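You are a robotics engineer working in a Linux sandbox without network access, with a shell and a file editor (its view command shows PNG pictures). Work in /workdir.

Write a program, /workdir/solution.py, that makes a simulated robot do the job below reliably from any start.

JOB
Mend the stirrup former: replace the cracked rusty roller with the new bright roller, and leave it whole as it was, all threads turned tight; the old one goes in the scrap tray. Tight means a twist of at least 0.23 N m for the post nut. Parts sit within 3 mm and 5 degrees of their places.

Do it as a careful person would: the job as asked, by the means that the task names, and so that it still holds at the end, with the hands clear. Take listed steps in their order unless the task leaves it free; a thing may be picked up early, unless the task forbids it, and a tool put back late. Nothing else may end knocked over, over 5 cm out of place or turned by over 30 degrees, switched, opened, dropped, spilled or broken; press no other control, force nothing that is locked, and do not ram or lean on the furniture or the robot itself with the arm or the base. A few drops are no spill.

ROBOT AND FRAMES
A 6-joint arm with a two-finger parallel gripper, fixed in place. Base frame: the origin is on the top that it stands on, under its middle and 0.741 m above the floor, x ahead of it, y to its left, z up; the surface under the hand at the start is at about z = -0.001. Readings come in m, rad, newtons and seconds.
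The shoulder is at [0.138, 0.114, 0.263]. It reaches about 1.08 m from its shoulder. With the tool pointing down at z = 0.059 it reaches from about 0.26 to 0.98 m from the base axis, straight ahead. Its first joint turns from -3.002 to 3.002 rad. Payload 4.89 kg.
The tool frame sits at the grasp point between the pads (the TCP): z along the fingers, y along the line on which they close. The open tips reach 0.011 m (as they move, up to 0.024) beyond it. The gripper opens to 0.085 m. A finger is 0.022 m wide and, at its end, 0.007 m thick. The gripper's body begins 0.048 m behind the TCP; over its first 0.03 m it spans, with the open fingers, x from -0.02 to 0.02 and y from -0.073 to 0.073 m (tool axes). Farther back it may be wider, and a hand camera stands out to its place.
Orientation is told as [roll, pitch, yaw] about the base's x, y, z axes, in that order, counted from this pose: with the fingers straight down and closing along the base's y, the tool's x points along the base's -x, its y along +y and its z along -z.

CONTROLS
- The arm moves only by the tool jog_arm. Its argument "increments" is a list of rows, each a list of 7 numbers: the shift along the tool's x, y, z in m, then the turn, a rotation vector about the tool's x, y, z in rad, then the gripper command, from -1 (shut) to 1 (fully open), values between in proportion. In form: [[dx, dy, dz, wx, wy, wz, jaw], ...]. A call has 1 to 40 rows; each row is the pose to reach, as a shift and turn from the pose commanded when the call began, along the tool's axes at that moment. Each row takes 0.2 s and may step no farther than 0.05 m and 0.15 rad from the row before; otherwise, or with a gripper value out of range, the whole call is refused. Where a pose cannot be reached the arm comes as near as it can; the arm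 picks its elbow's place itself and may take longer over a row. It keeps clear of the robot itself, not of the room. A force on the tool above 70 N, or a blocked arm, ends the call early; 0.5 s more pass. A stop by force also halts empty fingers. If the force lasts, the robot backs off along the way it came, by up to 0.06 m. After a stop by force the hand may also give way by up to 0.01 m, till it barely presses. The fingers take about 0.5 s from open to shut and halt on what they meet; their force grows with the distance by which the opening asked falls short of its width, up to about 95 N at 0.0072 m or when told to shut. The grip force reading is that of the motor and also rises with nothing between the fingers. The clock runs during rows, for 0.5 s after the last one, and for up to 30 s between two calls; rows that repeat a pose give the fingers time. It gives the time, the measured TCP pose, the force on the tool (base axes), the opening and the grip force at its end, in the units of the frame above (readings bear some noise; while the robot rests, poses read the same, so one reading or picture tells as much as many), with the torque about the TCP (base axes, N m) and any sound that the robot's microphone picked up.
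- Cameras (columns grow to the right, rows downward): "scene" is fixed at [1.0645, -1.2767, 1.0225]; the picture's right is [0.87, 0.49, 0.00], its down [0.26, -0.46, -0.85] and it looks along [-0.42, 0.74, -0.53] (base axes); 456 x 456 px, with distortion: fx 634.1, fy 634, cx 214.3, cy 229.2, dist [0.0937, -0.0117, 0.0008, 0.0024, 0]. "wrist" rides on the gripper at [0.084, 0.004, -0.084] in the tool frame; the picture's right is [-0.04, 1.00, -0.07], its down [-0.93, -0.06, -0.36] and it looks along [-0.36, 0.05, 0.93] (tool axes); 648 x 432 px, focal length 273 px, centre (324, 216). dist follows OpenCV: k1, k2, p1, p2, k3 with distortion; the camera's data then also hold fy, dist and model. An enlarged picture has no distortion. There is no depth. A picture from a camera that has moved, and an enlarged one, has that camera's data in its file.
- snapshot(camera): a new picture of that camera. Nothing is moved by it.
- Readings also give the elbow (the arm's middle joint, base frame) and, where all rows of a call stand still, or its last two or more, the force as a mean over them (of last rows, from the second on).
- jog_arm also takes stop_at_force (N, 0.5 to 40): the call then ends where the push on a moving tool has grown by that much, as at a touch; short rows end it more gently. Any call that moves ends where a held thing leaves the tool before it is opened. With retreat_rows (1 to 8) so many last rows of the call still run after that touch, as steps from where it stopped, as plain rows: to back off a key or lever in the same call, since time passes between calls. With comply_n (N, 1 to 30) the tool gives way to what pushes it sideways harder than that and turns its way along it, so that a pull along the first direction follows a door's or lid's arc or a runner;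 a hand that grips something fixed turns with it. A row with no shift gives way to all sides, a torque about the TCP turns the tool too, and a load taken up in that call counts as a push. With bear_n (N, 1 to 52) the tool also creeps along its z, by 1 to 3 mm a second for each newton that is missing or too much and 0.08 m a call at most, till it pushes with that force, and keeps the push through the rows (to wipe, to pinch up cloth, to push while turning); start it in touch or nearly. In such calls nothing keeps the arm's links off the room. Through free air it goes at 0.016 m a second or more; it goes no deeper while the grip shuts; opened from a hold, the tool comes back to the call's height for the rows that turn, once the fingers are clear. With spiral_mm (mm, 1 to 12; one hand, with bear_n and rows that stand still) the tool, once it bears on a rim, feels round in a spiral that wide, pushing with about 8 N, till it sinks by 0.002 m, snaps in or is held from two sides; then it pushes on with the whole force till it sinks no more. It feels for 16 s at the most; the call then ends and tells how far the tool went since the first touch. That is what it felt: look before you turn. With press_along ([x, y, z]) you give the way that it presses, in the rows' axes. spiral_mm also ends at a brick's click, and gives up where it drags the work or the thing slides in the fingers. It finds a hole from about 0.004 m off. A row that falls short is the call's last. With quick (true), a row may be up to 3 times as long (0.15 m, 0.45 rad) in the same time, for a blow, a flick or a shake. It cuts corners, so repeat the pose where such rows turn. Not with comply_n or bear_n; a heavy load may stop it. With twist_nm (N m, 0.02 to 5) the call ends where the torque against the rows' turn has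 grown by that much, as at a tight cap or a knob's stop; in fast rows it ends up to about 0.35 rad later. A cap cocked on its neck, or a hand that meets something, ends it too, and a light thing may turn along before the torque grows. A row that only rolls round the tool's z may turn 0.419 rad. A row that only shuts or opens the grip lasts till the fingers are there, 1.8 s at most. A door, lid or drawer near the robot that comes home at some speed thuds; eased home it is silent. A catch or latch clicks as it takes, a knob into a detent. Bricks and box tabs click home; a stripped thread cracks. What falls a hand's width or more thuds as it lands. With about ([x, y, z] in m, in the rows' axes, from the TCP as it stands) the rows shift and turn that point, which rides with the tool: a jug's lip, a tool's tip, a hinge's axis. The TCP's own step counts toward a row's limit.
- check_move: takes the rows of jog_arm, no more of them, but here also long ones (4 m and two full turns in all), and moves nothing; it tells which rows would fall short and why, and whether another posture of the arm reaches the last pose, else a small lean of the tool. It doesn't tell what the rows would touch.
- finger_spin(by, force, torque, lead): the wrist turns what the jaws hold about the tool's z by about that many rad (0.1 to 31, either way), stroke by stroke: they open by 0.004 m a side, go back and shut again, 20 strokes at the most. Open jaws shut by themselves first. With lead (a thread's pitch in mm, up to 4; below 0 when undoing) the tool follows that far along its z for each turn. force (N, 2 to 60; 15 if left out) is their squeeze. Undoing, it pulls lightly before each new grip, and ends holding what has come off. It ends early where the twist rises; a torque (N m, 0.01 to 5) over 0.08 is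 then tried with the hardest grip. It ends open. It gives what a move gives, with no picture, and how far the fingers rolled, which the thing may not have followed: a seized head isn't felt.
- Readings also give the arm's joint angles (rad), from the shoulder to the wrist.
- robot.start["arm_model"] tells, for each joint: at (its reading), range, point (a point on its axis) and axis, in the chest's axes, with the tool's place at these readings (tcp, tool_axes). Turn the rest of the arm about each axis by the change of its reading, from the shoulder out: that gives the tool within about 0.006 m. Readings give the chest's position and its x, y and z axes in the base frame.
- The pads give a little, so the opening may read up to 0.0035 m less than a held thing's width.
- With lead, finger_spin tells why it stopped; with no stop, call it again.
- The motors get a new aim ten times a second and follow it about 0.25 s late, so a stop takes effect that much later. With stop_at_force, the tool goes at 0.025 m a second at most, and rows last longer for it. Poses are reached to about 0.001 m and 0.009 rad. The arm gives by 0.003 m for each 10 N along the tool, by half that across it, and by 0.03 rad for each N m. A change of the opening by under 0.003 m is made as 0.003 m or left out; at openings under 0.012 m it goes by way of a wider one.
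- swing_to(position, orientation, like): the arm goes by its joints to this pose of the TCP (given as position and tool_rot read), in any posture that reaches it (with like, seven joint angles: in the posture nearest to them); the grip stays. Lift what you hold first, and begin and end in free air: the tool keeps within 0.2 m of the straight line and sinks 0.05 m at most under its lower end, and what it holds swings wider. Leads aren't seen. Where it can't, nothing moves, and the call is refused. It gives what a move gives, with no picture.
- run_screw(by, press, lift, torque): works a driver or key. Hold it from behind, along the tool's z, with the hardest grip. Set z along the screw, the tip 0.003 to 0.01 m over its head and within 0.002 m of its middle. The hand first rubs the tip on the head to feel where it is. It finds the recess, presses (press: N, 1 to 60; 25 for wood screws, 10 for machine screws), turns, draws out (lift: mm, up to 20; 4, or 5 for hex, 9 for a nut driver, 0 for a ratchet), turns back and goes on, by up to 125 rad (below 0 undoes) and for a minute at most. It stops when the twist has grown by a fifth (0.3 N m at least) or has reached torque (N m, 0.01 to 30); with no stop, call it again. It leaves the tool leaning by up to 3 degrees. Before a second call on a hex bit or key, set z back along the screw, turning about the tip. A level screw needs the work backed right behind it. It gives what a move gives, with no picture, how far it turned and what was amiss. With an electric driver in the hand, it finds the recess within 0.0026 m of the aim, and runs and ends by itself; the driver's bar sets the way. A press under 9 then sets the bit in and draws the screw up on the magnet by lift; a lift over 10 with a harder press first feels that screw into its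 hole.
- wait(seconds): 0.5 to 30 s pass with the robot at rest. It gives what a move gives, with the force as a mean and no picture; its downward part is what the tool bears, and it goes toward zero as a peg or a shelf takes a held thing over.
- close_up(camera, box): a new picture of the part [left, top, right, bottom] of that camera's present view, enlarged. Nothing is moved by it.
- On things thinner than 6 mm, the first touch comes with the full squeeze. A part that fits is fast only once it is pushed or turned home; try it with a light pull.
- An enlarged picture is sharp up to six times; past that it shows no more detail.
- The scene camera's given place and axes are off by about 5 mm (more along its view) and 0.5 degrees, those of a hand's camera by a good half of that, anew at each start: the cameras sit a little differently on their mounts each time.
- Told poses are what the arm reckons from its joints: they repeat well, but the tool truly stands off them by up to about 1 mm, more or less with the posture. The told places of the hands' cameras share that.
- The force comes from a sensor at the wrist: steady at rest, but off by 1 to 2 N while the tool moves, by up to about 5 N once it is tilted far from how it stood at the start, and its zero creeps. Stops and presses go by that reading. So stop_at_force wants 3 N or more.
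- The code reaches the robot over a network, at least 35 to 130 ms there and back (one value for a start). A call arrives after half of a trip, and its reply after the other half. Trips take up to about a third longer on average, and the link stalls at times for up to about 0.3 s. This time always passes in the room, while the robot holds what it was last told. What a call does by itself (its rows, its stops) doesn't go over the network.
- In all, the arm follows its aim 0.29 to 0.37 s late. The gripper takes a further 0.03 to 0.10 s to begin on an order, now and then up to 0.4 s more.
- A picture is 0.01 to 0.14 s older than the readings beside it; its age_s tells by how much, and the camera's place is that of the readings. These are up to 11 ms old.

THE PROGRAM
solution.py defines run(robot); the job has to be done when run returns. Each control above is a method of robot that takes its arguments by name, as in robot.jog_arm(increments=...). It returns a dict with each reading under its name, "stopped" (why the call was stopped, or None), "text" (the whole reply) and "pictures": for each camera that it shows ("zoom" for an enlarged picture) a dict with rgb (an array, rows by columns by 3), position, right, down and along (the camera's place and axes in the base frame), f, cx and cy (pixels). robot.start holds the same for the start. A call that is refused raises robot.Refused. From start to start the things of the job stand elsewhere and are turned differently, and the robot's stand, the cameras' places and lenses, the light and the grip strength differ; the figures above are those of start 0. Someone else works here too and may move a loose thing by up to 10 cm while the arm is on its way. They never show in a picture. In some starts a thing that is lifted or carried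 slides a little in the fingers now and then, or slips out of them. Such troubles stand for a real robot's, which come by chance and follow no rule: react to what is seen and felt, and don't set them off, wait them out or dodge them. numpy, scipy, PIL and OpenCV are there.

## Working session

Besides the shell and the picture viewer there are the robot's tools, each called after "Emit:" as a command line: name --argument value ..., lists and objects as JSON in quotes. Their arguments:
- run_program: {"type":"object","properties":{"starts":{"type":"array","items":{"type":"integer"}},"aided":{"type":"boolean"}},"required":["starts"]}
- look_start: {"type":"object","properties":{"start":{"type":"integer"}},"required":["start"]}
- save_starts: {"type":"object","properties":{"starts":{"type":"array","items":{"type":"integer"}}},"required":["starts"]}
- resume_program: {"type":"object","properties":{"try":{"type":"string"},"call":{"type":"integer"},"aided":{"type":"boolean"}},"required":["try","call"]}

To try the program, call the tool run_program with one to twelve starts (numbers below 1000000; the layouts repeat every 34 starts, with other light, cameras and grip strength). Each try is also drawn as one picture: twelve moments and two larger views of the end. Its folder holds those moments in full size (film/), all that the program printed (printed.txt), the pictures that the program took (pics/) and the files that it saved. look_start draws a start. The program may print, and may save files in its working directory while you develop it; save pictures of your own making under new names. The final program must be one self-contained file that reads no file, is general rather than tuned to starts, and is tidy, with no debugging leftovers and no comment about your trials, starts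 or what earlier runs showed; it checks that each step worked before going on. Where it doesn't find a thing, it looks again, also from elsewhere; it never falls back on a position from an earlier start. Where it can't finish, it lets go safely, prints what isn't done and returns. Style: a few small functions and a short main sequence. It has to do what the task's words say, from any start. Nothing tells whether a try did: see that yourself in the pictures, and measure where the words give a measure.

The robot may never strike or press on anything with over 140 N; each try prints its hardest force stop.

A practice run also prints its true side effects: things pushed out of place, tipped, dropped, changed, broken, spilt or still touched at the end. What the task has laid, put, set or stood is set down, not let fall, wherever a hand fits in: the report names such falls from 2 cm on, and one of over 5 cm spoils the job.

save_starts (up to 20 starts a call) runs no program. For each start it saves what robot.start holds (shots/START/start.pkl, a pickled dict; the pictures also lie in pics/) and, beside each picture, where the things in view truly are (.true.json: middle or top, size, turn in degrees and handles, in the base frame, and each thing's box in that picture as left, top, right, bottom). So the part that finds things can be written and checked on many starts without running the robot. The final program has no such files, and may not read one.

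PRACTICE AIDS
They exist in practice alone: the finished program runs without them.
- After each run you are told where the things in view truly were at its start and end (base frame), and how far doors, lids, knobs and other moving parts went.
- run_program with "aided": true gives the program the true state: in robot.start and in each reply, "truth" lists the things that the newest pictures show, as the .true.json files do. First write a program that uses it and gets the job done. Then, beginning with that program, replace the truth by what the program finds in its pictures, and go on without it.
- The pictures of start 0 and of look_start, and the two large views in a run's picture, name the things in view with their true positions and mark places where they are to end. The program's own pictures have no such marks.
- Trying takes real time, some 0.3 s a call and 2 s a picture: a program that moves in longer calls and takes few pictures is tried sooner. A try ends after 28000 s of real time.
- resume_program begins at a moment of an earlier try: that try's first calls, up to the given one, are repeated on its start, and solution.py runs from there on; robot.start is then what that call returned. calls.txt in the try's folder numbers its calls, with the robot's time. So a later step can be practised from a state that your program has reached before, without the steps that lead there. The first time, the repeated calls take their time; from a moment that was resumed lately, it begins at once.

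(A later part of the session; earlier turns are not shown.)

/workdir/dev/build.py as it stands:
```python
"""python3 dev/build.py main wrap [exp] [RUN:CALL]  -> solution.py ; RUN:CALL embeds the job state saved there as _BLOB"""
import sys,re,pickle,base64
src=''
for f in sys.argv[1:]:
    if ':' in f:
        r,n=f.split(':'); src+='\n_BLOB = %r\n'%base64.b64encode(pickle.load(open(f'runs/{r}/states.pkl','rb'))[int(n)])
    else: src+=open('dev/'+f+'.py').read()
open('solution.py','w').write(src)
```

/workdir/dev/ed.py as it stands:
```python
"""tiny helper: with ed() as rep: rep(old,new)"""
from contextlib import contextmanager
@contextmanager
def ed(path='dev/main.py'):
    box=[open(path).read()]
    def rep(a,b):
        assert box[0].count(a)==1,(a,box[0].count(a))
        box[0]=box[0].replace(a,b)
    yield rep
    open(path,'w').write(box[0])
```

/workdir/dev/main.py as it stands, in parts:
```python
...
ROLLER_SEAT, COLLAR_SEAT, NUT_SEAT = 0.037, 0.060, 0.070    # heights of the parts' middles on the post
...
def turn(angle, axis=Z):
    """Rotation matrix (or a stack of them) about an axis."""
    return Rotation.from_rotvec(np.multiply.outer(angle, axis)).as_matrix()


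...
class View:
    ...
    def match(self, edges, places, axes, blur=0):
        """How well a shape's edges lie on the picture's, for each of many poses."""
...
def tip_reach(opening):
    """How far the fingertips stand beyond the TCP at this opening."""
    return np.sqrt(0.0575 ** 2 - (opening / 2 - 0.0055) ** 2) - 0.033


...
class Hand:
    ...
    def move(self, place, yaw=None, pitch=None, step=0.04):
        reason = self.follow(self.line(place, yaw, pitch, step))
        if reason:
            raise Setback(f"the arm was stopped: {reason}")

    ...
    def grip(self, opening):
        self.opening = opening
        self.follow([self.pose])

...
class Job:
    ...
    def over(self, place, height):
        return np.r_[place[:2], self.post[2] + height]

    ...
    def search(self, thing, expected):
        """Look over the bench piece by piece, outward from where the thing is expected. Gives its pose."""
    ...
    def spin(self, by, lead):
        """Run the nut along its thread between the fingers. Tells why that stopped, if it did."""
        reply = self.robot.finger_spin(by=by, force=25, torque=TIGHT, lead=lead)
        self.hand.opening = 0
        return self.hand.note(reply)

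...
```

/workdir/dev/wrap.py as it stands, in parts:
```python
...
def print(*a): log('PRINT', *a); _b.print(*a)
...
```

View /workdir/runs/041_start162/film.png

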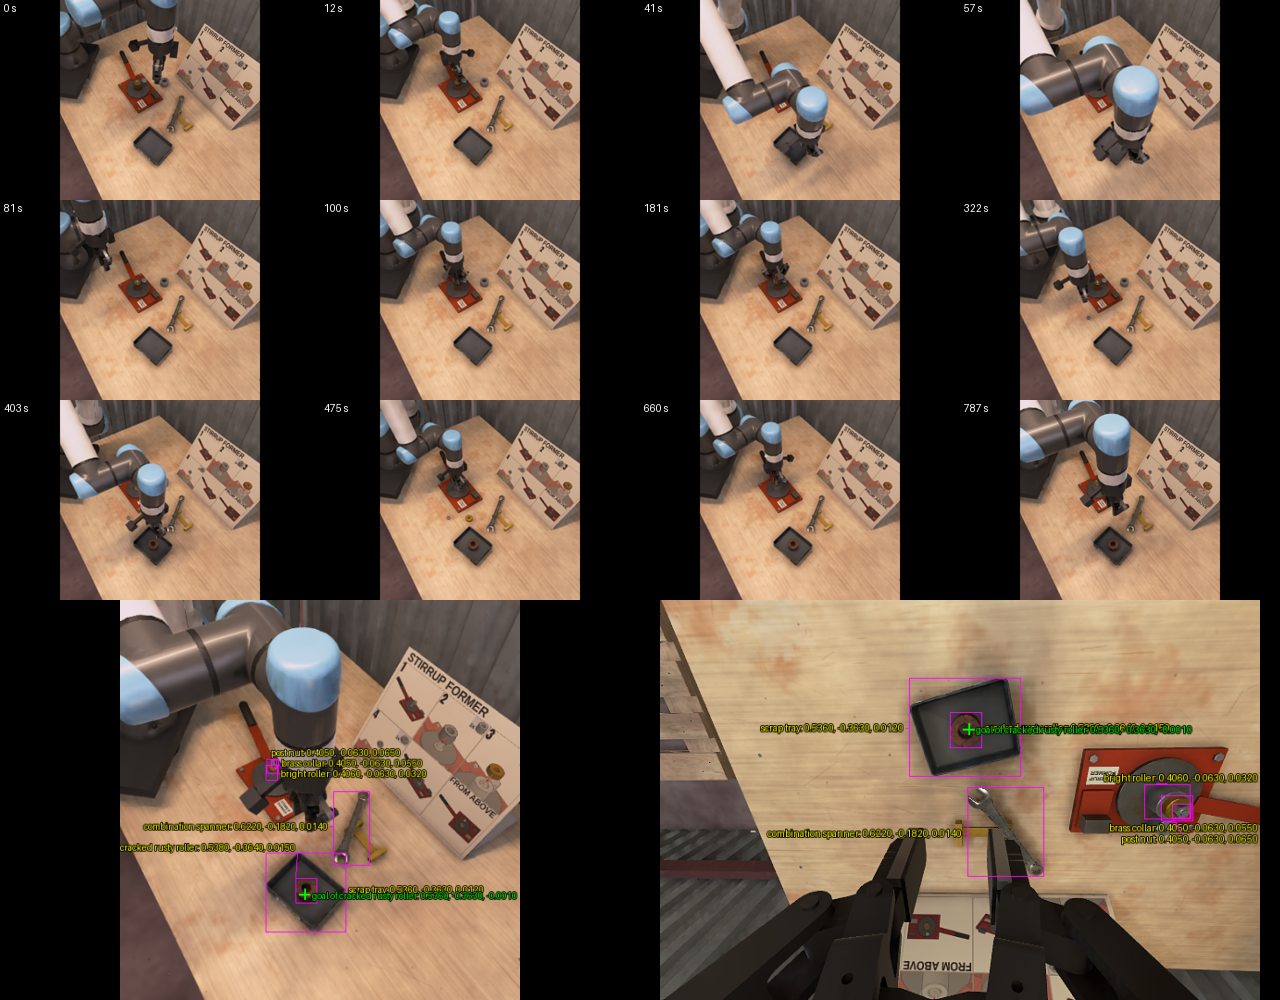

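```bash
cd /workdir && cat runs/0[23]*/log.txt runs/04*/log.txt | grep -oE "stopped in row [0-9]+: .{0,70}" | sed 's/row [0-9]*//; s/[0-9.]\+/N/g' | sort | uniq -c | sort -rn | head -20; python3 dev/build.py main wrap
```

```text
    352 stopped in : the force on the tool changed by as much as was asked; the commanded p
     42 stopped in : it sank and bears again, or is held from two sides; the commanded pose
     26 stopped in : the torque grew by the amount asked; the commanded pose is now the mea
     21 stopped in : the held thing left the tool; the commanded pose is now the measured o
      2 stopped in : the force on the tool passed its limit at N N (the readings are from 
      2 stopped in : the arm was blocked (arm near the robot's body); the commanded pose is
```

Emit:
run_program --starts '[162,152,142,143]' --aided true

```text
start 162: the program ran to its end; ended at 752 s after 273 calls; force stops 0; side effects: none; picture: runs/042_start162/film.png
truly, at the start (base frame, m): bright roller middle [0.539, -0.002, 0.011], turned -105.0 degrees; brass collar middle [0.405, -0.063, 0.055], turned -47.0 degrees; post nut middle [0.405, -0.063, 0.065], turned -47.0 degrees; cracked rusty roller middle [0.405, -0.063, 0.032], turned -47.0 degrees; mend tray top [0.536, -0.363, -0.001], turned -33.0 degrees; combination spanner middle [0.622, -0.182, 0.014], turned -101.0 degrees; scrap tray middle [0.536, -0.363, 0.012], turned -33.0 degrees; leaflet middle [0.803, -0.007, 0.127], turned -46.0 degrees; stirrup former lever middle [0.359, 0.018, 0.014], turned to 0.0 degrees (shut 0.0, open 100.0)
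truly, at the end (base frame, m): bright roller middle [0.406, -0.064, 0.032], turned -105.0 degrees; brass collar middle [0.405, -0.063, 0.055], turned -31.0 degrees; post nut middle [0.405, -0.063, 0.065], turned -61.0 degrees; cracked rusty roller middle [0.536, -0.362, 0.015], turned -47.0 degrees; mend tray top [0.536, -0.363, -0.001], turned -33.0 degrees; scrap tray middle [0.536, -0.363, 0.012], turned -33.0 degrees; combination spanner middle [0.622, -0.182, 0.014], turned -101.0 degrees
truly, parts that move: stirrup former lever turns from 0 (shut) to 100 (open) degrees: 0 at the start, 0 to 0 on the way, 0 at the end
The former is mended.

start 152: the program ran to its end; ended at 863 s after 355 calls; force stops 0; side effects: none; picture: runs/042_start152/film.png
truly, at the start (base frame, m): bright roller middle [0.289, -0.169, 0.01], turned 81.0 degrees; brass collar middle [0.357, -0.025, 0.054], turned -48.0 degrees; post nut middle [0.357, -0.025, 0.064], turned -48.0 degrees; cracked rusty roller middle [0.357, -0.025, 0.032], turned -48.0 degrees; mend tray top [0.407, -0.257, -0.002], turned -21.0 degrees; leaflet middle [0.628, 0.174, 0.127], turned -50.0 degrees; combination spanner middle [0.605, -0.202, 0.013], turned -68.0 degrees
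truly, at the end (base frame, m): bright roller middle [0.357, -0.026, 0.032], turned 131.0 degrees; brass collar middle [0.357, -0.025, 0.054], turned -50.0 degrees; post nut middle [0.357, -0.025, 0.064], turned -13.0 degrees; cracked rusty roller middle [0.409, -0.257, 0.014], turned -48.0 degrees; mend tray top [0.407, -0.257, -0.002], turned -21.0 degrees; combination spanner middle [0.605, -0.201, 0.013], turned -68.0 degrees; scrap tray middle [0.407, -0.257, 0.012], turned -21.0 degrees
truly, parts that move: stirrup former lever turns from 0 (shut) to 100 (open) degrees: 0 at the start, 0 to 0 on the way, 0 at the end
Setback: the bright roller was not gripped.
The former is mended.

start 142: the program ran to its end; ended at 836 s after 305 calls; force stops 0; side effects: none; picture: runs/042_start142/film.png
truly, at the start (base frame, m): bright roller middle [0.276, -0.348, 0.008], turned 40.0 degrees; brass collar middle [0.314, -0.204, 0.052], turned -52.0 degrees; post nut middle [0.314, -0.204, 0.062], turned -52.0 degrees; cracked rusty roller middle [0.314, -0.204, 0.029], turned -52.0 degrees; mend tray top [0.472, -0.495, -0.004], turned -65.0 degrees; combination spanner middle [0.567, -0.377, 0.011], turned -42.0 degrees; leaflet middle [0.593, -0.086, 0.125], turned -67.0 degrees; scrap tray middle [0.472, -0.495, 0.009], turned -65.0 degrees; stirrup former lever middle [0.276, -0.118, 0.011], turned to 0.0 degrees (shut 0.0, open 100.0)
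truly, at the end (base frame, m): bright roller middle [0.314, -0.204, 0.029], turned 41.0 degrees; brass collar middle [0.314, -0.204, 0.052], turned 119.0 degrees; post nut middle [0.314, -0.204, 0.062], turned -69.0 degrees; cracked rusty roller middle [0.473, -0.493, 0.012], turned -52.0 degrees; mend tray top [0.472, -0.495, -0.004], turned -65.0 degrees; scrap tray middle [0.472, -0.495, 0.009], turned -65.0 degrees; combination spanner middle [0.567, -0.377, 0.011], turned -42.0 degrees
truly, parts that move: stirrup former lever turns from 0 (shut) to 100 (open) degrees: 0 at the start, 0 to 0 on the way, 0 at the end
The former is mended.

start 143: the program ran to its end; ended at 902 s after 364 calls; force stops 0; side effects: none; picture: runs/042_start143/film.png
truly, at the start (base frame, m): bright roller middle [0.504, -0.191, 0.009], turned 149.0 degrees; brass collar middle [0.421, -0.029, 0.054], turned -48.0 degrees; post nut middle [0.421, -0.029, 0.063], turned -48.0 degrees; cracked rusty roller middle [0.421, -0.029, 0.031], turned -48.0 degrees; mend tray top [0.609, -0.29, -0.003], turned -45.0 degrees; scrap tray middle [0.609, -0.29, 0.011], turned -45.0 degrees; combination spanner middle [0.647, -0.17, 0.012], turned -17.0 degrees; stirrup former lever middle [0.377, 0.054, 0.013], turned to 0.0 degrees (shut 0.0, open 100.0)
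truly, at the end (base frame, m): bright roller middle [0.421, -0.03, 0.031], turned 152.0 degrees; brass collar middle [0.421, -0.03, 0.054], turned -157.0 degrees; post nut middle [0.421, -0.029, 0.064], turned -2.0 degrees; cracked rusty roller middle [0.609, -0.289, 0.013], turned -46.0 degrees; mend tray top [0.609, -0.29, -0.003], turned -45.0 degrees; combination spanner middle [0.647, -0.17, 0.012], turned -15.0 degrees; leaflet middle [0.793, -0.012, 0.126], turned -32.0 degrees; scrap tray middle [0.609, -0.29, 0.011], turned -45.0 degrees
truly, parts that move: stirrup former lever turns from 0 (shut) to 100 (open) degrees: 0 at the start, 0 to 0 on the way, 0 at the end
Setback: the bright roller slipped out of the fingers.
Setback: the nut was not gripped.
The former is mended.
```

```bash
cd /workdir && grep -l "passed its limit" runs/*/log.txt; for f in $(grep -l "passed its limit" runs/*/log.txt); do grep -B3 "passed its limit" $f | cut -c1-420; done; echo; grep -B32 "PRINT Setback" runs/042_start152/log.txt | grep -v close_up | sed 's/rows \[.*, \(-\?[0-9.]*\)\] \(5 \)\?->/j\1 \2/' | cut -c1-170
```

```text
runs/010_start7/log.txt
runs/014_start8/log.txt
runs/024_start5/log.txt
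runs/026_start20/log.txt
   PIC held post nut [('post nut', [0.317, -0.122, 0.082], 12.0, 0), ('brass collar', [0.421, -0.029, 0.054], -48.0, 0), ('cracked rusty roller', [0.421, -0.029, 0.031], -48.0, 0), ('bright roller', [0.504, -0.191, 0.009], 149.0, 0), ('scrap tray', [0.609, -0.29, 0.011], -45.0, 0)]
EVENT held post nut [-0.0007  0.0006 -0.0015] 0
move [ 0.317  -0.1227  0.0384] 0.737 t 219.9 p [0.3169, -0.123, 0.0387] r [0.0, 0.0, 0.738] F [0.4, 0.4, 0.3] T [-0.08, 0.07, 0.0] w 0.0167 g 66.4 
move [ 0.317  -0.1227  0.0104] 0.738 t 222.5 p [0.3169, -0.1227, 0.0176] r [0.0, 0.0, 0.738] F [0.1, -0.1, 0.9] T [-0.02, 0.0, -0.01] w 0.0167 g 66.6 stopped in row 10: the force on the tool passed its limit at 70 N (the readings are from after the stop); the commanded pose is now the measured one
59 finger_spin -31 25 1.5 -1.5 -> t 137.1 p [0.3429, -0.0761, 0.0926] r [-0.004, -0.009, 1.862] F [0.4, 0.4, 0.4] T [-0.11, 0.09, 0.01] w 0.0265 g 0.1 
     | fingers rolled: -13.788
     | strokes: 5
60 finger_spin -31 25 1.5 -1.5 -> t 148.7 p [0.3425, -0.0764, 0.0963] r [0.014, 0.012, -1.144] F [0.4, 0.7, 0.9] T [-0.01, 0.13, -0.06] w 0.0071 g 29.7 the force on the tool passed its limit at 70 N (the readings are from after the stop); the commanded pose is now the measured one
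--
     | stops so far: 1, the hardest at 70 N
179 jog_arm 8 rows [0.0001, 0.0002, 0.0159, 0.0, 0.0, 0.0, -0.2706] 5 -> t 322.8 p [0.3432, -0.0749, 0.0881] r [0.0, -0.004, 0.712] F [0.3, 0.5, 0.8] T [-0.12, 0.06, 0.01] w 0.0313 g 0.1 
     | stops so far: 1, the hardest at 70 N
180 finger_spin -31 25 1.5 -1.5 -> t 323.7 p [0.3429, -0.0745, 0.0879] r [0.0, -0.004, 0.712] F [0.7, 0.4, 0.6] T [-0.09, 0.1, 0.01] w 0.0164 g 1.2 the force on the tool passed its limit at 70 N (the readings are from after the stop); the commanded pose is now the measured one
--
  GLIMPSE nut half 0.025 [0.51 0.49 0.48] err [275.92 278.07 -49.98] tilt 63.4 (true 0) warm 0.01 0.2s
427 jog_arm 4 rows [-0.0086, 0.0956, 0.0, 0.0, 0.0, -0.0003, -1.0] -> t 763.3 p [0.6184, 0.2013, 0.1892] r [-0.003, 0.002, 0.721] F [0.4, 0.1, -0.9] T [-0.08, 0.08, 0.0] w 0.0189 g 29.7 
     | stops so far: 2, the hardest at 70 N
428 jog_arm 2 rows [-0.0002, 0.0, 0.07, -0.0, -0.0004, -0.0, -1.0] -> t 764.5 p [0.6182, 0.1999, 0.1639] r [-0.016, 0.063, 0.714] F [0.1, 0.4, -1.6] T [-0.11, 0.03, 0.0] w 0.0189 g 29.3 stopped in row 2: the force on the tool passed its limit at 70 N (the readings are from after the stop); the commanded pose is now the measured one
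     | stops so far: 3, the hardest at 70 N
PRINT Setback: the arm was stopped: stopped in row 2: the force on the tool passed its limit at 70 N (the readings are from after the stop); the commanded pose is now the measured one.
52 jog_arm 1 rows [0.0024, 0.0013, 0.0001, 0.0, 0.0, 0.0, -1.0] -> t 554.0 p [0.3455, -0.5881, 0.1029] r [0.021, 0.03, -2.649] F [0.4, -1.2, 0.8] T [0.15, 0.07, 0.0] w 0.0172 g 36.1 
53 jog_arm 13 rows [-0.0003, 0.0001, 0.013, 0.0, 0.0, 0.0, -1.0] 5 -> t 556.4 p [0.346, -0.5883, 0.098] r [0.021, 0.03, -2.649] F [-0.3, -1.2, 1.5] T [0.18, -0.05, 0.01] w 0.0172 g 35.8 stopped in row 9: the force on the tool changed by as much as was asked; the commanded pose now lies on the row's line, as far along as the tool got
54 snapshot {'camera': 'wrist'} None
55 jog_arm 3 rows [0.0, 0.0, 0.0, 0.0, 0.0, 0.0, -1.0] 10 4 -> t 559.8 p [0.3435, -0.5882, 0.0975] r [0.012, 0.028, -2.649] F [3.4, -7.0, 1.5] T [-0.01, -0.14, 0.01] w 0.0167 g 35.9 stopped in row 3: the force on the tool passed its limit at 70 N (the readings are from after the stop); the commanded pose is now the measured one
     | the tool went since the first touch: [-0.0026, 0.0004, -0.0005]
56 snapshot {'camera': 'wrist'} None
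PRINT 0 1  tool [0.2 1.1 2. ] nut [-2.1  1.  80.5] t0 | spiral tool [ 2.3 -0.2  1.5] nut [-0.3 -0.  78.5] t0 the force on the tool passed its limit at 
55 jog_arm 1 rows [-0.0011, 0.0012, -0.0, -0.0, -0.0007, 0.0078, -0.2706] -> t 73.9 p [0.3068, -0.1363, 0.1211] r [0.0, 0.002, 0.759] F [-0.1, -0.3, 0.5] T [0.06, -0.03, 0.01] w 0.0312 g 0.0 
56 jog_arm 3 rows [0.0001, 0.0, 0.0143, 0.0, 0.0, 0.0, -0.2706] 5 -> t 75.3 p [0.3069, -0.1361, 0.1074] r [0.0, 0.002, 0.759] F [-0.3, -0.2, 0.5] T [0.03, -0.06, 0.03] w 0.0312 g 0.0 
57 jog_arm 9 rows [0.0001, 0.0, 0.016, 0.0, 0.0, 0.0, -0.2706] 5 -> t 77.9 p [0.3066, -0.1367, 0.0915] r [0.0, 0.002, 0.759] F [0.1, 0.2, 0.0] T [-0.01, 0.0, 0.01] w 0.0312 g 0.1 
58 jog_arm 1 rows [0.0, 0.0, 0.0, 0.0, 0.0, 0.0, -1.0] -> t 78.8 p [0.3063, -0.1365, 0.0911] r [0.002, 0.002, 0.761] F [-1.3, 0.3, -1.6] T [0.08, -0.06, 0.12] w 0.0172 g 39.1 stopped in row 1: the force on the tool passed its limit at 70 N (the readings are from after the stop); the commanded pose is now the measured one

199 jog_arm 6 j0.4094  t 483.1 p [0.4098, -0.2548, 0.1868] r [0.0, -0.002, 0.743] F [0.5, -0.3, -0.1] T [0.04, 0.1, -0.03] w 0.0603 g 0.1 
200 jog_arm 3 j0.4094  t 484.4 p [0.4723, -0.3243, 0.1866] r [0.003, -0.002, 0.735] F [0.3, 0.2, 0.3] T [-0.04, 0.06, -0.04] w 0.0603 g 0.1 
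  GLIMPSE rusty roller half 0.025 [0.57 0.57 0.15] [0.57 0.53 0.41] 1 err [ 1.22 -0.19  0.64] tilt 0.0 (true 0) warm 0.25 0.5s
202 jog_arm 3 j0.4094  t 486.2 p [0.4096, -0.2569, 0.186] r [-0.002, -0.001, 0.734] F [0.6, -0.2, 0.0] T [0.03, 0.11, -0.02] w 0.0603 g 0.2 
203 jog_arm 2 j0.4094  t 487.3 p [0.4102, -0.2572, 0.1165] r [0.002, -0.002, 0.735] F [0.5, 0.1, 0.6] T [-0.02, 0.09, -0.03] w 0.0603 g 0.2 
  EXAMINE rusty roller low True score 0.54 err [ 1.45  1.18 -0.95] tilt 1.0 (true 0)
205 jog_arm 3 j0.4094  t 489.0 p [0.4098, -0.2567, 0.186] r [0.0, -0.002, 0.735] F [0.4, 0.2, -0.2] T [-0.01, 0.08, -0.04] w 0.0603 g 0.1 
206 jog_arm 3 j0.4094  t 490.3 p [0.4727, -0.3239, 0.1863] r [0.003, -0.002, 0.735] F [0.5, 0.1, 0.6] T [-0.03, 0.09, -0.03] w 0.0603 g 0.0 
  GLIMPSE scrap tray half 0.025 [0.58 0.58 0.3 ] [] 1 err [ 0.97  4.63 -9.13] tilt 0.0 (true 0) warm -0.00 0.2s
208 jog_arm 3 j0.4094  t 491.9 p [0.4081, -0.2524, 0.1864] r [-0.002, -0.002, 0.735] F [0.4, -0.3, 0.0] T [0.05, 0.08, -0.02] w 0.0603 g 0.0 
209 jog_arm 1 j0.4094  t 492.8 p [0.4082, -0.2525, 0.1598] r [0.002, -0.002, 0.735] F [0.1, 0.0, 0.7] T [0.0, 0.04, -0.02] w 0.0603 g 0.0 
  EXAMINE scrap tray low True score 0.54 err [ 3.13  1.99 -2.56] tilt 0.8 (true 0)
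STATE 210
> fit_on bright roller
211 jog_arm 1 j0.4094  t 494.0 p [0.4078, -0.2522, 0.1863] r [0.002, -0.002, 0.735] F [0.1, 0.3, -0.3] T [-0.02, 0.02, -0.04] w 0.0603 g 0.0 
212 jog_arm 2 j0.4094  t 495.2 p [0.3526, -0.2371, 0.1868] r [0.0, 0.0, 0.742] F [0.0, -0.2, 0.1] T [0.04, 0.0, -0.02] w 0.0603 g 0.0 
  GLIMPSE bright roller half 0.025 [0.58 0.24 0.14] [0.58 0.58 0.54] 1 err [ 0.84 -0.15 -0.19] tilt 0.0 (true 0) warm 0.02 0.5s
214 jog_arm 3 j0.4094  t 497.0 p [0.2897, -0.169, 0.1864] r [-0.002, 0.0, 0.743] F [0.5, -0.4, 0.5] T [0.07, 0.08, -0.03] w 0.0603 g 0.1 
215 jog_arm 2 j0.4094  t 498.1 p [0.29, -0.1698, 0.1167] r [0.002, 0.0, 0.743] F [0.5, -0.2, 0.3] T [0.01, 0.07, -0.03] w 0.0603 g 0.0 
  EXAMINE bright roller low True score 0.57 err [1.02 0.17 0.02] tilt 0.6 (true 0)
> straddle bright roller
217 jog_arm 7 j0.4118  t 500.7 p [0.2921, -0.1693, 0.1163] r [-0.007, 0.108, -0.136] F [-0.2, -0.1, 0.7] T [0.0, -0.04, -0.02] w 0.0603 g 0.1 
218 jog_arm 12 j0.4118 5  t 503.8 p [0.2925, -0.1697, 0.0567] r [-0.007, 0.108, -0.136] F [0.3, 0.4, 0.5] T [-0.06, 0.04, -0.03] w 0.0603 g 0.0 
219 jog_arm 15 j0.4118 5  t 507.5 p [0.2924, -0.1695, 0.0288] r [-0.007, 0.108, -0.136] F [-0.1, 0.3, 0.8] T [-0.05, -0.01, -0.01] w 0.0603 g 0.1 
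220 jog_arm 1 j0.0588  t 508.6 p [0.2924, -0.1695, 0.0288] r [-0.007, 0.108, -0.136] F [-0.2, 0.1, 0.8] T [-0.03, -0.03, -0.01] w 0.0455 g 0.0 
221 jog_arm 1 j-1.0  t 509.6 p [0.2925, -0.1695, 0.0288] r [-0.007, 0.108, -0.136] F [-0.2, 0.2, 0.7] T [-0.04, -0.02, -0.01] w 0.0 g 32.8 
PRINT Setback: the bright roller was not gripped.
```

```bash
cd /workdir && for r in runs/041_* runs/042_*; do echo -n "${r:5}: "; awk '{d=$2-t; t=$2; if($4=="finger_spin") printf "%d:%.0f ", $1, d} END{print ""}' $r/calls.txt; done; grep -A200 "> screw_on" runs/042_start162/log.txt | grep -E "^[0-9]|^>" | sed -n '6,50p' | sed 's/rows \[.*, \(-\?[0-9.]*\)\] \(5 \)\?->/j\1 \2/' | cut -c1-190
```

```text
041_start139: 133:64 134:74 135:30 273:48 287:69 288:44 
041_start142: 90:77 91:62 92:47 230:43 244:63 245:32 259:28 
041_start143: 214:62 215:62 216:59 354:42 368:39 382:39 396:25 
041_start144: 74:74 75:62 76:45 290:42 304:72 305:78 
041_start149: 74:63 75:63 76:62 214:42 228:64 229:64 230:14 
041_start152: 137:76 138:74 139:31 277:42 291:47 305:49 
041_start155: 74:62 75:62 76:61 214:42 228:61 229:72 230:34 
041_start156: 134:77 135:74 136:31 298:41 312:61 326:51 
041_start161: 86:63 87:63 88:60 226:43 240:62 241:71 242:38 
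041_start162: 88:62 89:63 90:60 251:41 265:44 279:61 
041_start164: 164:66 165:75 166:31 329:48 343:71 344:47 
041_start166: 74:75 75:76 76:31 213:43 227:82 228:60 
042_start142: 102:74 103:63 104:46 242:43 256:73 257:59 271:15 
042_start143: 133:76 134:62 135:45 309:42 323:72 324:49 
042_start152: 137:62 138:76 139:45 300:42 314:63 315:55 
042_start162: 84:62 85:62 86:59 224:42 238:72 239:62 
210 jog_arm 2 j0.1718  t 485.1 p [0.3948, -0.2402, 0.1171] r [0.002, 0.004, 0.754] F [-0.2, -0.1, 0.7] T [-0.01, 0.0, 0.01] w 0.0496 g 0.1 
211 close_up {'camera': 'wrist', 'box': [278, 157, 386, 229]} None
> straddle nut
212 jog_arm 2 j-0.2706  t 486.6 p [0.3948, -0.2394, 0.117] r [-0.002, 0.002, 0.513] F [1.2, 0.0, -0.2] T [-0.01, 0.19, 0.01] w 0.0307 g 0.0 
213 jog_arm 17 j-0.2706 5  t 490.7 p [0.395, -0.2383, 0.0367] r [0.0, 0.002, 0.515] F [-0.3, -0.1, 0.2] T [-0.01, -0.04, 0.0] w 0.0307 g 0.0 
214 jog_arm 9 j-0.2706 5  t 493.2 p [0.395, -0.2385, 0.0208] r [0.0, 0.002, 0.515] F [0.4, -0.6, 0.0] T [0.07, 0.07, 0.01] w 0.0307 g 0.6 
215 jog_arm 1 j-0.6235  t 494.3 p [0.395, -0.2385, 0.0208] r [0.0, 0.002, 0.513] F [0.4, -0.6, 0.3] T [0.07, 0.06, 0.02] w 0.0173 g 8.0 
216 jog_arm 1 j-1.0  t 496.0 p [0.395, -0.2385, 0.0208] r [0.0, 0.002, 0.513] F [0.5, -0.3, 0.5] T [0.04, 0.08, 0.0] w 0.0173 g 71.9 
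> put [ 0.41 -0.06  0.07]
217 jog_arm 9 j-1.0  t 498.5 p [0.3943, -0.2385, 0.1171] r [0.0, 0.002, 0.513] F [0.7, -0.6, -0.6] T [0.07, 0.1, -0.02] w 0.0173 g 71.8 
218 jog_arm 6 j-1.0  t 500.5 p [0.4046, -0.0634, 0.1171] r [0.0, -0.007, 0.522] F [0.4, 0.2, -0.6] T [-0.03, 0.05, 0.0] w 0.0173 g 71.9 
> check_hold
219 close_up {'camera': 'wrist', 'box': [253, 218, 401, 316]} None
220 jog_arm 1 j-1.0  t 501.5 p [0.4058, -0.0635, 0.1168] r [0.002, -0.007, 0.522] F [0.2, -0.3, -0.5] T [0.03, 0.03, 0.0] w 0.0173 g 72.0 
221 jog_arm 8 j-1.0 5  t 503.8 p [0.4058, -0.063, 0.1018] r [0.002, -0.007, 0.522] F [0.0, -0.6, -0.8] T [0.08, 0.01, 0.02] w 0.0173 g 71.6 
222 jog_arm 13 j-1.0 5  t 505.9 p [0.4058, -0.0631, 0.0962] r [0.001, -0.006, 0.522] F [-1.2, -0.2, -0.8] T [-0.03, 0.1, 0.0] w 0.0173 g 72.2 stopped in row 8: the force on the tool changed 
223 jog_arm 3 rows [0.0, 0.0, 0.0, 0.0, 0.0, 0.0, -1.0] 10 4 -> t 510.8 p [0.4057, -0.0631, 0.0962] r [-0.002, -0.005, 0.522] F [-0.4, -0.4, 0.1] T [-0.04, -0.03, 0.02] w 0.0173 g 71.7 stopp
224 finger_spin 12.566370614359172 25 0.4 1.5 -> t 553.1 p [0.4052, -0.0631, 0.0928] r [0.012, -0.009, -2.613] F [-0.4, -0.9, 0.1] T [0.1, -0.04, 0.0] w 0.0256 g 0.4 
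225 jog_arm 1 j-0.0682  t 554.2 p [0.4051, -0.0631, 0.0928] r [0.012, -0.009, -2.613] F [-0.4, -0.9, 0.1] T [0.12, -0.06, -0.01] w 0.0397 g 0.1 
226 jog_arm 4 j-0.0682  t 555.7 p [0.405, -0.0625, 0.1872] r [0.014, -0.008, -2.613] F [-0.2, -0.3, -0.6] T [0.04, -0.01, -0.01] w 0.0397 g 0.0 
227 jog_arm 26 j-0.0682  t 561.6 p [0.4685, -0.1301, 0.1879] r [-0.009, -0.005, 0.758] F [-0.8, 0.1, -0.1] T [-0.04, -0.1, 0.0] w 0.0397 g 0.1 
228 close_up {'camera': 'wrist', 'box': [378, 138, 544, 249]} None
229 jog_arm 3 j-0.0682  t 563.3 p [0.4056, -0.0654, 0.1869] r [-0.011, -0.005, 0.756] F [0.4, -0.5, 0.0] T [0.07, 0.05, -0.01] w 0.0397 g 0.1 
230 jog_arm 2 j-0.0682  t 564.5 p [0.406, -0.0655, 0.1168] r [-0.007, -0.004, 0.756] F [0.1, -0.3, 0.7] T [0.02, 0.02, 0.0] w 0.0397 g 0.1 
231 close_up {'camera': 'wrist', 'box': [257, 194, 403, 291]} None
> twist_nut -0.5
> straddle nut
232 jog_arm 2 j-0.2706  t 565.9 p [0.4056, -0.0631, 0.1167] r [-0.009, -0.005, 0.522] F [-0.1, -0.6, 0.3] T [0.07, 0.0, 0.0] w 0.0307 g 0.0 
233 jog_arm 3 j-0.2706 5  t 567.2 p [0.4056, -0.0634, 0.1032] r [-0.009, -0.005, 0.524] F [0.0, -0.2, 0.1] T [0.02, 0.0, 0.01] w 0.0307 g 0.1 
234 jog_arm 8 j-0.2706 5  t 569.5 p [0.4063, -0.0629, 0.0875] r [-0.009, -0.005, 0.524] F [0.0, 0.2, 0.3] T [-0.04, 0.01, 0.01] w 0.0307 g 0.1 
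235 jog_arm 1 j-0.6235  t 570.6 p [0.4061, -0.0626, 0.0875] r [-0.007, -0.005, 0.524] F [-0.2, 1.5, 0.4] T [0.04, 0.08, -0.01] w 0.0166 g 6.2 
236 jog_arm 1 j-1.0  t 571.8 p [0.4061, -0.0627, 0.0875] r [-0.004, -0.005, 0.523] F [-0.1, 3.9, 1.0] T [0.06, 0.08, 0.01] w 0.0166 g 85.8 
237 jog_arm 20 rows [0.0, 0.0, 0.0, 0.0017, 0.0, 0.5, -1.0] 0.4 -> t 576.5 p [0.4062, -0.063, 0.0874] r [-0.007, -0.009, 0.03] F [0.1, -1.1, -0.4] T [0.11, 0.04, 0.01] w 0.0166 g 85.7 
238 finger_spin 31 25 0.4 0.05 -> t 648.5 p [0.4058, -0.063, 0.0864] r [-0.005, -0.015, -1.108] F [0.3, -0.6, -1.0] T [0.07, 0.07, -0.01] w 0.0256 g 0.1 
239 finger_spin 31 25 0.4 0.05 -> t 710.6 p [0.4054, -0.0634, 0.085] r [-0.004, -0.006, -2.189] F [0.3, 0.0, -0.3] T [-0.01, 0.04, 0.0] w 0.0259 g 0.1 the twist at the wrist rose to the torq
240 jog_arm 1 j-0.0612  t 711.7 p [0.4054, -0.0634, 0.085] r [-0.004, -0.006, -2.189] F [0.2, 0.1, -0.2] T [-0.01, 0.03, -0.01] w 0.04 g 0.2 
241 jog_arm 4 j-0.0612  t 713.2 p [0.4048, -0.0633, 0.1872] r [-0.002, -0.006, -2.189] F [0.0, -0.3, -0.3] T [0.05, 0.0, -0.01] w 0.04 g 0.1 
242 jog_arm 23 j-0.0612  t 718.5 p [0.4698, -0.1306, 0.1869] r [0.005, 0.0, 0.762] F [-0.1, 0.6, 0.4] T [-0.11, -0.01, 0.01] w 0.04 g 0.0 
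243 close_up {'camera': 'wrist', 'box': [376, 136, 535, 243]} None
244 jog_arm 3 j-0.0612  t 720.3 p [0.4056, -0.0648, 0.1872] r [0.002, 0.0, 0.761] F [0.2, -0.5, -0.2] T [0.08, 0.05, 0.0] w 0.04 g 0.0 
245 jog_arm 2 j-0.0612  t 721.4 p [0.4052, -0.0644, 0.1173] r [0.005, 0.0, 0.761] F [-0.1, -0.4, -0.1] T [0.05, -0.02, 0.01] w 0.04 g 0.1 
246 close_up {'camera': 'wrist', 'box': [258, 190, 398, 283]} None
> twist_nut -0.5
> straddle nut
247 jog_arm 2 j-0.2706  t 722.8 p [0.406, -0.0635, 0.1175] r [0.004, 0.0, 0.517] F [0.5, -0.3, -0.3] T [0.04, 0.07, 0.01] w 0.0307 g 0.1 
```

```bash
cd /workdir && cat > solution.py <<'EOF'
def run(robot):
    print("\n".join(l[:300] for l in robot.start["text"].split("\n") if not l.startswith(("joint","chest","elbow"))))
EOF
```

```text
(no output)
```

Emit:
resume_program --try "041_start162" --call 265

```text
start 162: the program ran to its end; ended at 660 s after 0 calls; force stops 1, the hardest at 91 N; side effects: mend nut is still touched; picture: runs/043_start162/film.png
truly, at the start (base frame, m): bright roller middle [0.539, -0.002, 0.011], turned -105.0 degrees; brass collar middle [0.405, -0.063, 0.055], turned -47.0 degrees; post nut middle [0.405, -0.063, 0.065], turned -47.0 degrees; cracked rusty roller middle [0.405, -0.063, 0.032], turned -47.0 degrees; mend tray top [0.536, -0.363, -0.001], turned -33.0 degrees; combination spanner middle [0.622, -0.182, 0.014], turned -101.0 degrees; scrap tray middle [0.536, -0.363, 0.012], turned -33.0 degrees; leaflet middle [0.803, -0.007, 0.127], turned -46.0 degrees; stirrup former lever middle [0.359, 0.018, 0.014], turned to 0.0 degrees (shut 0.0, open 100.0)
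truly, at the end (base frame, m): bright roller middle [0.406, -0.063, 0.032], turned -104.0 degrees; brass collar middle [0.405, -0.064, 0.055], turned -173.0 degrees; post nut middle [0.405, -0.063, 0.068], turned 12.0 degrees; cracked rusty roller middle [0.538, -0.364, 0.015], turned -47.0 degrees; mend tray top [0.536, -0.363, -0.001], turned -33.0 degrees; stirrup former lever middle [0.359, 0.018, 0.014], turned to 0.0 degrees (shut 0.0, open 100.0); combination spanner middle [0.622, -0.182, 0.014], turned -101.0 degrees; scrap tray middle [0.536, -0.363, 0.012], turned -33.0 degrees; leaflet middle [0.803, -0.007, 0.127], turned -46.0 degrees
truly, parts that move: stirrup former lever turns from 0 (shut) to 100 (open) degrees: 0 at the start, 0 to 0 on the way, 0 at the end
time_s: 660.3
position: [0.4051, -0.0632, 0.0853]
tool_rot: [-0.002, 0.0, -2.408]
ft_force: [1.1, -0.5, -0.6]
torque: [0.03, 0.13, -0.02]
width: 0.0166
finger_force: 85.6
stops so far: 1, the hardest at 91 N
stopped: the force on the tool passed its limit at 91 N (the readings are from after the stop); the commanded pose is now the measured one
fingers rolled: 9.721
strokes: 6
```

Emit:
resume_program --try "041_start152" --call 291

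```text
start 152: the program ran to its end; ended at 718 s after 0 calls; force stops 1, the hardest at 82 N; side effects: mend collar is still touched; mend nut is still touched; picture: runs/044_start152/film.png
truly, at the start (base frame, m): bright roller middle [0.289, -0.169, 0.01], turned 81.0 degrees; brass collar middle [0.357, -0.025, 0.054], turned -48.0 degrees; post nut middle [0.357, -0.025, 0.064], turned -48.0 degrees; cracked rusty roller middle [0.357, -0.025, 0.032], turned -48.0 degrees; mend tray top [0.407, -0.257, -0.002], turned -21.0 degrees; leaflet middle [0.628, 0.174, 0.127], turned -50.0 degrees; combination spanner middle [0.605, -0.202, 0.013], turned -68.0 degrees
truly, at the end (base frame, m): bright roller middle [0.357, -0.025, 0.032], turned 110.0 degrees; brass collar middle [0.357, -0.026, 0.054], turned -45.0 degrees; post nut middle [0.357, -0.025, 0.067], turned -30.0 degrees; cracked rusty roller middle [0.41, -0.256, 0.014], turned -48.0 degrees; mend tray top [0.407, -0.257, -0.002], turned -21.0 degrees; stirrup former lever middle [0.313, 0.057, 0.013], turned to 0.0 degrees (shut 0.0, open 100.0); scrap tray middle [0.407, -0.257, 0.012], turned -21.0 degrees; combination spanner middle [0.606, -0.201, 0.013], turned -68.0 degrees; leaflet middle [0.628, 0.174, 0.127], turned -50.0 degrees
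truly, parts that move: stirrup former lever turns from 0 (shut) to 100 (open) degrees: 0 at the start, 0 to 0 on the way, 0 at the end
time_s: 717.6
position: [0.3569, -0.0241, 0.0844]
tool_rot: [-0.01, -0.007, 0.011]
ft_force: [0.7, -0.4, -0.8]
torque: [0.01, -0.04, -0.06]
width: 0.0166
finger_force: 45.9
stops so far: 1, the hardest at 82 N
stopped: the force on the tool passed its limit at 82 N (the readings are from after the stop); the commanded pose is now the measured one
fingers rolled: 12.566
strokes: 5
```

Emit:
resume_program --try "041_start142" --call 245

```text
start 142: the program ran to its end; ended at 700 s after 0 calls; force stops 1, the hardest at 70 N; side effects: mend nut is still touched; picture: runs/045_start142/film.png
truly, at the start (base frame, m): bright roller middle [0.276, -0.348, 0.008], turned 40.0 degrees; brass collar middle [0.314, -0.204, 0.052], turned -52.0 degrees; post nut middle [0.314, -0.204, 0.062], turned -52.0 degrees; cracked rusty roller middle [0.314, -0.204, 0.029], turned -52.0 degrees; mend tray top [0.472, -0.495, -0.004], turned -65.0 degrees; combination spanner middle [0.567, -0.377, 0.011], turned -42.0 degrees; leaflet middle [0.593, -0.086, 0.125], turned -67.0 degrees; scrap tray middle [0.472, -0.495, 0.009], turned -65.0 degrees; stirrup former lever middle [0.276, -0.118, 0.011], turned to 0.0 degrees (shut 0.0, open 100.0)
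truly, at the end (base frame, m): bright roller middle [0.314, -0.204, 0.029], turned 40.0 degrees; brass collar middle [0.314, -0.204, 0.052], turned -77.0 degrees; post nut middle [0.314, -0.204, 0.064], turned -34.0 degrees; cracked rusty roller middle [0.473, -0.494, 0.012], turned -52.0 degrees; mend tray top [0.472, -0.495, -0.004], turned -65.0 degrees; stirrup former lever middle [0.276, -0.118, 0.011], turned to 0.0 degrees (shut 0.0, open 100.0); leaflet middle [0.593, -0.086, 0.125], turned -67.0 degrees; scrap tray middle [0.472, -0.495, 0.009], turned -65.0 degrees
truly, parts that move: stirrup former lever turns from 0 (shut) to 100 (open) degrees: 0 at the start, 0 to 0 on the way, 0 at the end
time_s: 700.3
position: [0.3138, -0.2036, 0.083]
tool_rot: [0.0, 0.0, 3.067]
ft_force: [-1.2, 0.6, 2.6]
torque: [0.01, 0.07, 0.0]
width: 0.0168
finger_force: 59.4
stops so far: 1, the hardest at 70 N
stopped: the force on the tool passed its limit at 70 N (the readings are from after the stop); the commanded pose is now the measured one
fingers rolled: 3.997
strokes: 4
```

```bash
cd /workdir && cat > dev/spin.py <<'EOF'
"""tip height over the collar before/after each tightening spin: python3 dev/spin.py GLOB"""
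import sys,re,glob,numpy as np
for f in sorted(g for p in sys.argv[1:] for g in glob.glob(f'runs/{p}/log.txt')):
    L=open(f).read().split('\n'); z0=None; last=None; out=[]
    for i,l in enumerate(L):
        m=re.search(r'  CAL.*post \[(.*?)\]',l)
        if m: post=np.array(m[1].split(),float); z0=post[2]
        m=re.search(r' p \[(.*?)\]',l)
        if not m or z0 is None: continue
        p=np.array(m[1].split(','),float)*1e3; z=p[2]-24.4-66-z0
        s=re.match(r'\d+ finger_spin (\S+) \S+ \S+ (\S+)',l)
        if s and float(s[1])>0 and float(s[2])<1:
            t=' '.join(L[i+1:i+5]); out.append('%.1f>%.1f(%.0f/%s xy%.1f)%s'%(last,z,float(re.search(r'rolled: (\S+)',t)[1]),re.search(r'strokes: (\d+)',t)[1],np.hypot(*(p-post)[:2]),'T' if 'twist at' in l else 'F' if 'limit' in l else '?' if len(l.split(' g ')[1])>8 else ''))
        last=z
    if out: print(f[5:-8],' '.join(out))
EOF
python3 dev/spin.py "02*" "03*" "04*"
```

```text
020_start0 2.2>0.8(14/10 xy0.2) 0.8>-0.3(9/6 xy0.3)T
021_start19 1.7>0.3(12/8 xy0.1) 0.3>0.4(6/8 xy0.1) 0.4>-0.7(5/5 xy0.3)T
022_start12 1.9>-0.6(14/8 xy0.3) -0.6>0.0(8/6 xy0.6)T
022_start23 2.1>-0.4(15/8 xy0.0) -0.4>-0.1(15/9 xy0.5) -0.1>-0.1(6/6 xy0.4)T
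022_start8 2.6>0.5(13/8 xy0.4) 0.5>-0.2(9/8 xy0.9)T
023_start1 2.5>0.8(11/8 xy0.8) 0.8>-0.2(7/8 xy0.2) -0.2>-0.1(2/3 xy0.5)T
023_start11 0.9>0.8(17/6 xy0.4) 0.8>-0.1(8/5 xy0.4)T
023_start5 1.7>0.0(10/9 xy0.5) 0.0>-0.3(5/4 xy0.3)? 2.5>1.2(5/4 xy0.3)T
025_start2 1.5>-0.1(11/9 xy0.5) -0.1>0.3(10/7 xy0.3)T
025_start3 1.7>-0.4(12/10 xy0.2)T 1.4>-0.4(8/6 xy0.1)T
025_start4 1.9>-0.4(15/10 xy0.2) -0.4>0.0(7/4 xy0.7)T
026_start13 2.1>-0.5(13/7 xy0.5) -0.5>-0.3(6/7 xy0.7) -0.3>-0.1(3/4 xy0.3)T
026_start15 2.0>0.4(11/8 xy0.4) 0.4>0.1(11/7 xy0.2)T
026_start16 2.0>0.4(11/7 xy0.0) 0.4>-0.2(11/10 xy0.2)T
026_start17 1.6>0.3(9/6 xy0.3)? 1.6>-0.2(10/10 xy0.4)T
026_start18 1.7>-0.4(7/8 xy0.5) -0.4>-0.5(4/7 xy0.4)T 1.8>-0.1(7/5 xy0.4)T
026_start20 1.3>-0.4(15/7 xy0.8)? 1.9>0.0(8/5 xy0.1)T
026_start26 2.0>-0.3(10/8 xy0.8) -0.3>0.2(7/8 xy0.6) 0.2>0.3(3/3 xy0.1)T
026_start42 1.7>0.3(8/5 xy0.4)? 2.1>-0.3(10/6 xy0.3)? 1.9>1.1(2/4 xy0.5)T
027_start21 2.4>0.5(11/7 xy0.4) 0.5>-0.1(9/9 xy0.3) -0.1>0.0(1/2 xy0.1)T
027_start9 2.2>0.4(13/7 xy0.4) 0.4>0.0(11/6 xy0.3)T
031_start14 2.2>-0.2(12/9 xy0.1) -0.2>-0.3(8/8 xy0.5) -0.3>-0.2(1/2 xy0.5)T
031_start28 2.0>-0.7(12/6 xy0.8) -0.7>-0.7(8/8 xy0.6) -0.7>-0.8(1/2 xy0.4)T 1.8>1.4(1/3 xy0.3)T
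031_start31 2.0>-0.6(11/7 xy0.5) -0.6>-0.4(10/10 xy1.4) -0.4>-0.3(0/2 xy0.5)T
031_start33 2.3>0.7(20/7 xy0.5) 0.7>-0.1(5/4 xy0.2)T
031_start6 2.3>0.8(14/8 xy0.7) 0.8>-0.2(5/5 xy0.3)T 2.4>1.6(3/3 xy0.3)T
042_start142 1.9>0.5(12/9 xy0.9) 0.5>-0.2(7/6 xy0.6)T 2.4>1.8(1/3 xy0.5)T
042_start143 0.7>-0.7(14/8 xy0.1) -0.7>-0.4(10/6 xy0.3)T
042_start152 1.7>0.5(16/8 xy0.1) 0.5>-0.4(8/6 xy0.2)T
042_start162 2.0>1.0(11/8 xy0.2) 1.0>-0.4(10/7 xy0.4)T
```

```bash
cd /workdir && python3 - <<'EOF'
import sys; sys.path.insert(0,'dev')
from ed import ed
with ed() as rep:
    rep('''        """Spin the nut down until it resists, with the fingers staying at the height of its seat."""
        for _ in range(4):
            if self.spin(31, 0.05):
                return
''','''        """Spin the nut down until it resists. It draws the hand toward the collar, so that is lifted for each turn."""
        hand, place = self.hand, self.over(self.post, NUT_SEAT - 0.001 + tip_reach(self.nut.width))
        for _ in range(10):
            hand.grip(self.nut.width + 0.009)
            hand.move(place)
            if self.spin(2 * np.pi, 0.05):
                return
''')
EOF
awk 'length>120' dev/main.py; python3 dev/build.py main wrap
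```

```text
(no output)
```

Emit:
run_program --starts '[162,152,5,17]' --aided true

```text
start 162: the program ran to its end; ended at 856 s after 372 calls; force stops 0; side effects: none; picture: runs/046_start162/film.png
truly, at the start (base frame, m): bright roller middle [0.539, -0.002, 0.011], turned -105.0 degrees; brass collar middle [0.405, -0.063, 0.055], turned -47.0 degrees; post nut middle [0.405, -0.063, 0.065], turned -47.0 degrees; cracked rusty roller middle [0.405, -0.063, 0.032], turned -47.0 degrees; mend tray top [0.536, -0.363, -0.001], turned -33.0 degrees; combination spanner middle [0.622, -0.182, 0.014], turned -101.0 degrees; scrap tray middle [0.536, -0.363, 0.012], turned -33.0 degrees; leaflet middle [0.803, -0.007, 0.127], turned -46.0 degrees; stirrup former lever middle [0.359, 0.018, 0.014], turned to 0.0 degrees (shut 0.0, open 100.0)
truly, at the end (base frame, m): bright roller middle [0.406, -0.063, 0.032], turned -105.0 degrees; brass collar middle [0.405, -0.064, 0.055], turned -47.0 degrees; post nut middle [0.405, -0.063, 0.065], turned -70.0 degrees; cracked rusty roller middle [0.539, -0.364, 0.015], turned -47.0 degrees; mend tray top [0.536, -0.363, -0.001], turned -33.0 degrees; scrap tray middle [0.536, -0.363, 0.012], turned -33.0 degrees; combination spanner middle [0.622, -0.182, 0.014], turned -101.0 degrees
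truly, parts that move: stirrup former lever turns from 0 (shut) to 100 (open) degrees: 0 at the start, 0 to 0 on the way, 0 at the end
Setback: the nut was not gripped.
The former is mended.

start 152: the program ran to its end; ended at 854 s after 357 calls; force stops 0; side effects: none; picture: runs/046_start152/film.png
truly, at the start (base frame, m): bright roller middle [0.289, -0.169, 0.01], turned 81.0 degrees; brass collar middle [0.357, -0.025, 0.054], turned -48.0 degrees; post nut middle [0.357, -0.025, 0.064], turned -48.0 degrees; cracked rusty roller middle [0.357, -0.025, 0.032], turned -48.0 degrees; mend tray top [0.407, -0.257, -0.002], turned -21.0 degrees; leaflet middle [0.628, 0.174, 0.127], turned -50.0 degrees; combination spanner middle [0.605, -0.202, 0.013], turned -68.0 degrees
truly, at the end (base frame, m): bright roller middle [0.357, -0.025, 0.032], turned 111.0 degrees; brass collar middle [0.356, -0.026, 0.054], turned -48.0 degrees; post nut middle [0.357, -0.025, 0.064], turned -5.0 degrees; cracked rusty roller middle [0.41, -0.256, 0.014], turned -48.0 degrees; mend tray top [0.407, -0.257, -0.002], turned -21.0 degrees; combination spanner middle [0.605, -0.2, 0.013], turned -68.0 degrees; scrap tray middle [0.407, -0.257, 0.012], turned -21.0 degrees
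truly, parts that move: stirrup former lever turns from 0 (shut) to 100 (open) degrees: 0 at the start, 0 to 0 on the way, 0 at the end
The former is mended.

start 5: the program ran to its end; ended at 927 s after 401 calls; force stops 0; side effects: none; picture: runs/046_start5/film.png
truly, at the start (base frame, m): bright roller middle [0.366, -0.353, 0.01], turned 81.0 degrees; brass collar middle [0.346, -0.587, 0.054], turned 96.0 degrees; post nut middle [0.346, -0.587, 0.064], turned 96.0 degrees; cracked rusty roller middle [0.346, -0.587, 0.032], turned 96.0 degrees; mend tray top [0.501, -0.349, -0.002], turned 107.0 degrees; scrap tray middle [0.501, -0.349, 0.012], turned 107.0 degrees; stirrup former lever middle [0.332, -0.68, 0.013], turned to 0.0 degrees (shut 0.0, open 100.0); combination spanner middle [0.228, -0.293, 0.013], turned 79.0 degrees; leaflet middle [0.018, -0.614, 0.127], turned 90.0 degrees
truly, at the end (base frame, m): bright roller middle [0.346, -0.587, 0.032], turned 82.0 degrees; brass collar middle [0.346, -0.587, 0.054], turned 96.0 degrees; post nut middle [0.346, -0.587, 0.064], turned 115.0 degrees; cracked rusty roller middle [0.498, -0.349, 0.014], turned 95.0 degrees; mend tray top [0.501, -0.349, -0.002], turned 107.0 degrees; combination spanner middle [0.228, -0.293, 0.013], turned 79.0 degrees; scrap tray middle [0.501, -0.349, 0.012], turned 107.0 degrees
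truly, parts that move: stirrup former lever turns from 0 (shut) to 100 (open) degrees: 0 at the start, 0 to 0 on the way, 0 at the end
Setback: the fingers did not get down beside the spanner.
Setback: the fingers did not get down beside the spanner.
Setback: the spanner slipped out of the fingers.
Setback: the bright roller slipped out of the fingers.
Setback: the nut slipped out of the fingers.
The former is mended.

start 17: the program ran to its end; ended at 717 s after 273 calls; force stops 0; side effects: none; picture: runs/046_start17/film.png
truly, at the start (base frame, m): bright roller middle [0.525, -0.27, 0.011], turned 66.0 degrees; brass collar middle [0.398, -0.108, 0.055], turned -38.0 degrees; post nut middle [0.398, -0.108, 0.065], turned -38.0 degrees; cracked rusty roller middle [0.398, -0.108, 0.033], turned -38.0 degrees; mend tray top [0.458, -0.365, -0.001], turned -62.0 degrees; leaflet middle [0.69, 0.051, 0.128], turned -49.0 degrees; stirrup former lever middle [0.34, -0.033, 0.014], turned to 0.0 degrees (shut 0.0, open 100.0); combination spanner middle [0.667, -0.219, 0.014], turned -38.0 degrees
truly, at the end (base frame, m): bright roller middle [0.397, -0.108, 0.033], turned 65.0 degrees; brass collar middle [0.397, -0.108, 0.055], turned -38.0 degrees; post nut middle [0.398, -0.108, 0.065], turned -68.0 degrees; cracked rusty roller middle [0.456, -0.365, 0.015], turned -38.0 degrees; mend tray top [0.458, -0.365, -0.001], turned -62.0 degrees; scrap tray middle [0.458, -0.365, 0.013], turned -62.0 degrees; combination spanner middle [0.667, -0.219, 0.014], turned -38.0 degrees
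truly, parts that move: stirrup former lever turns from 0 (shut) to 100 (open) degrees: 0 at the start, 0 to 0 on the way, 0 at the end
The former is mended.
```

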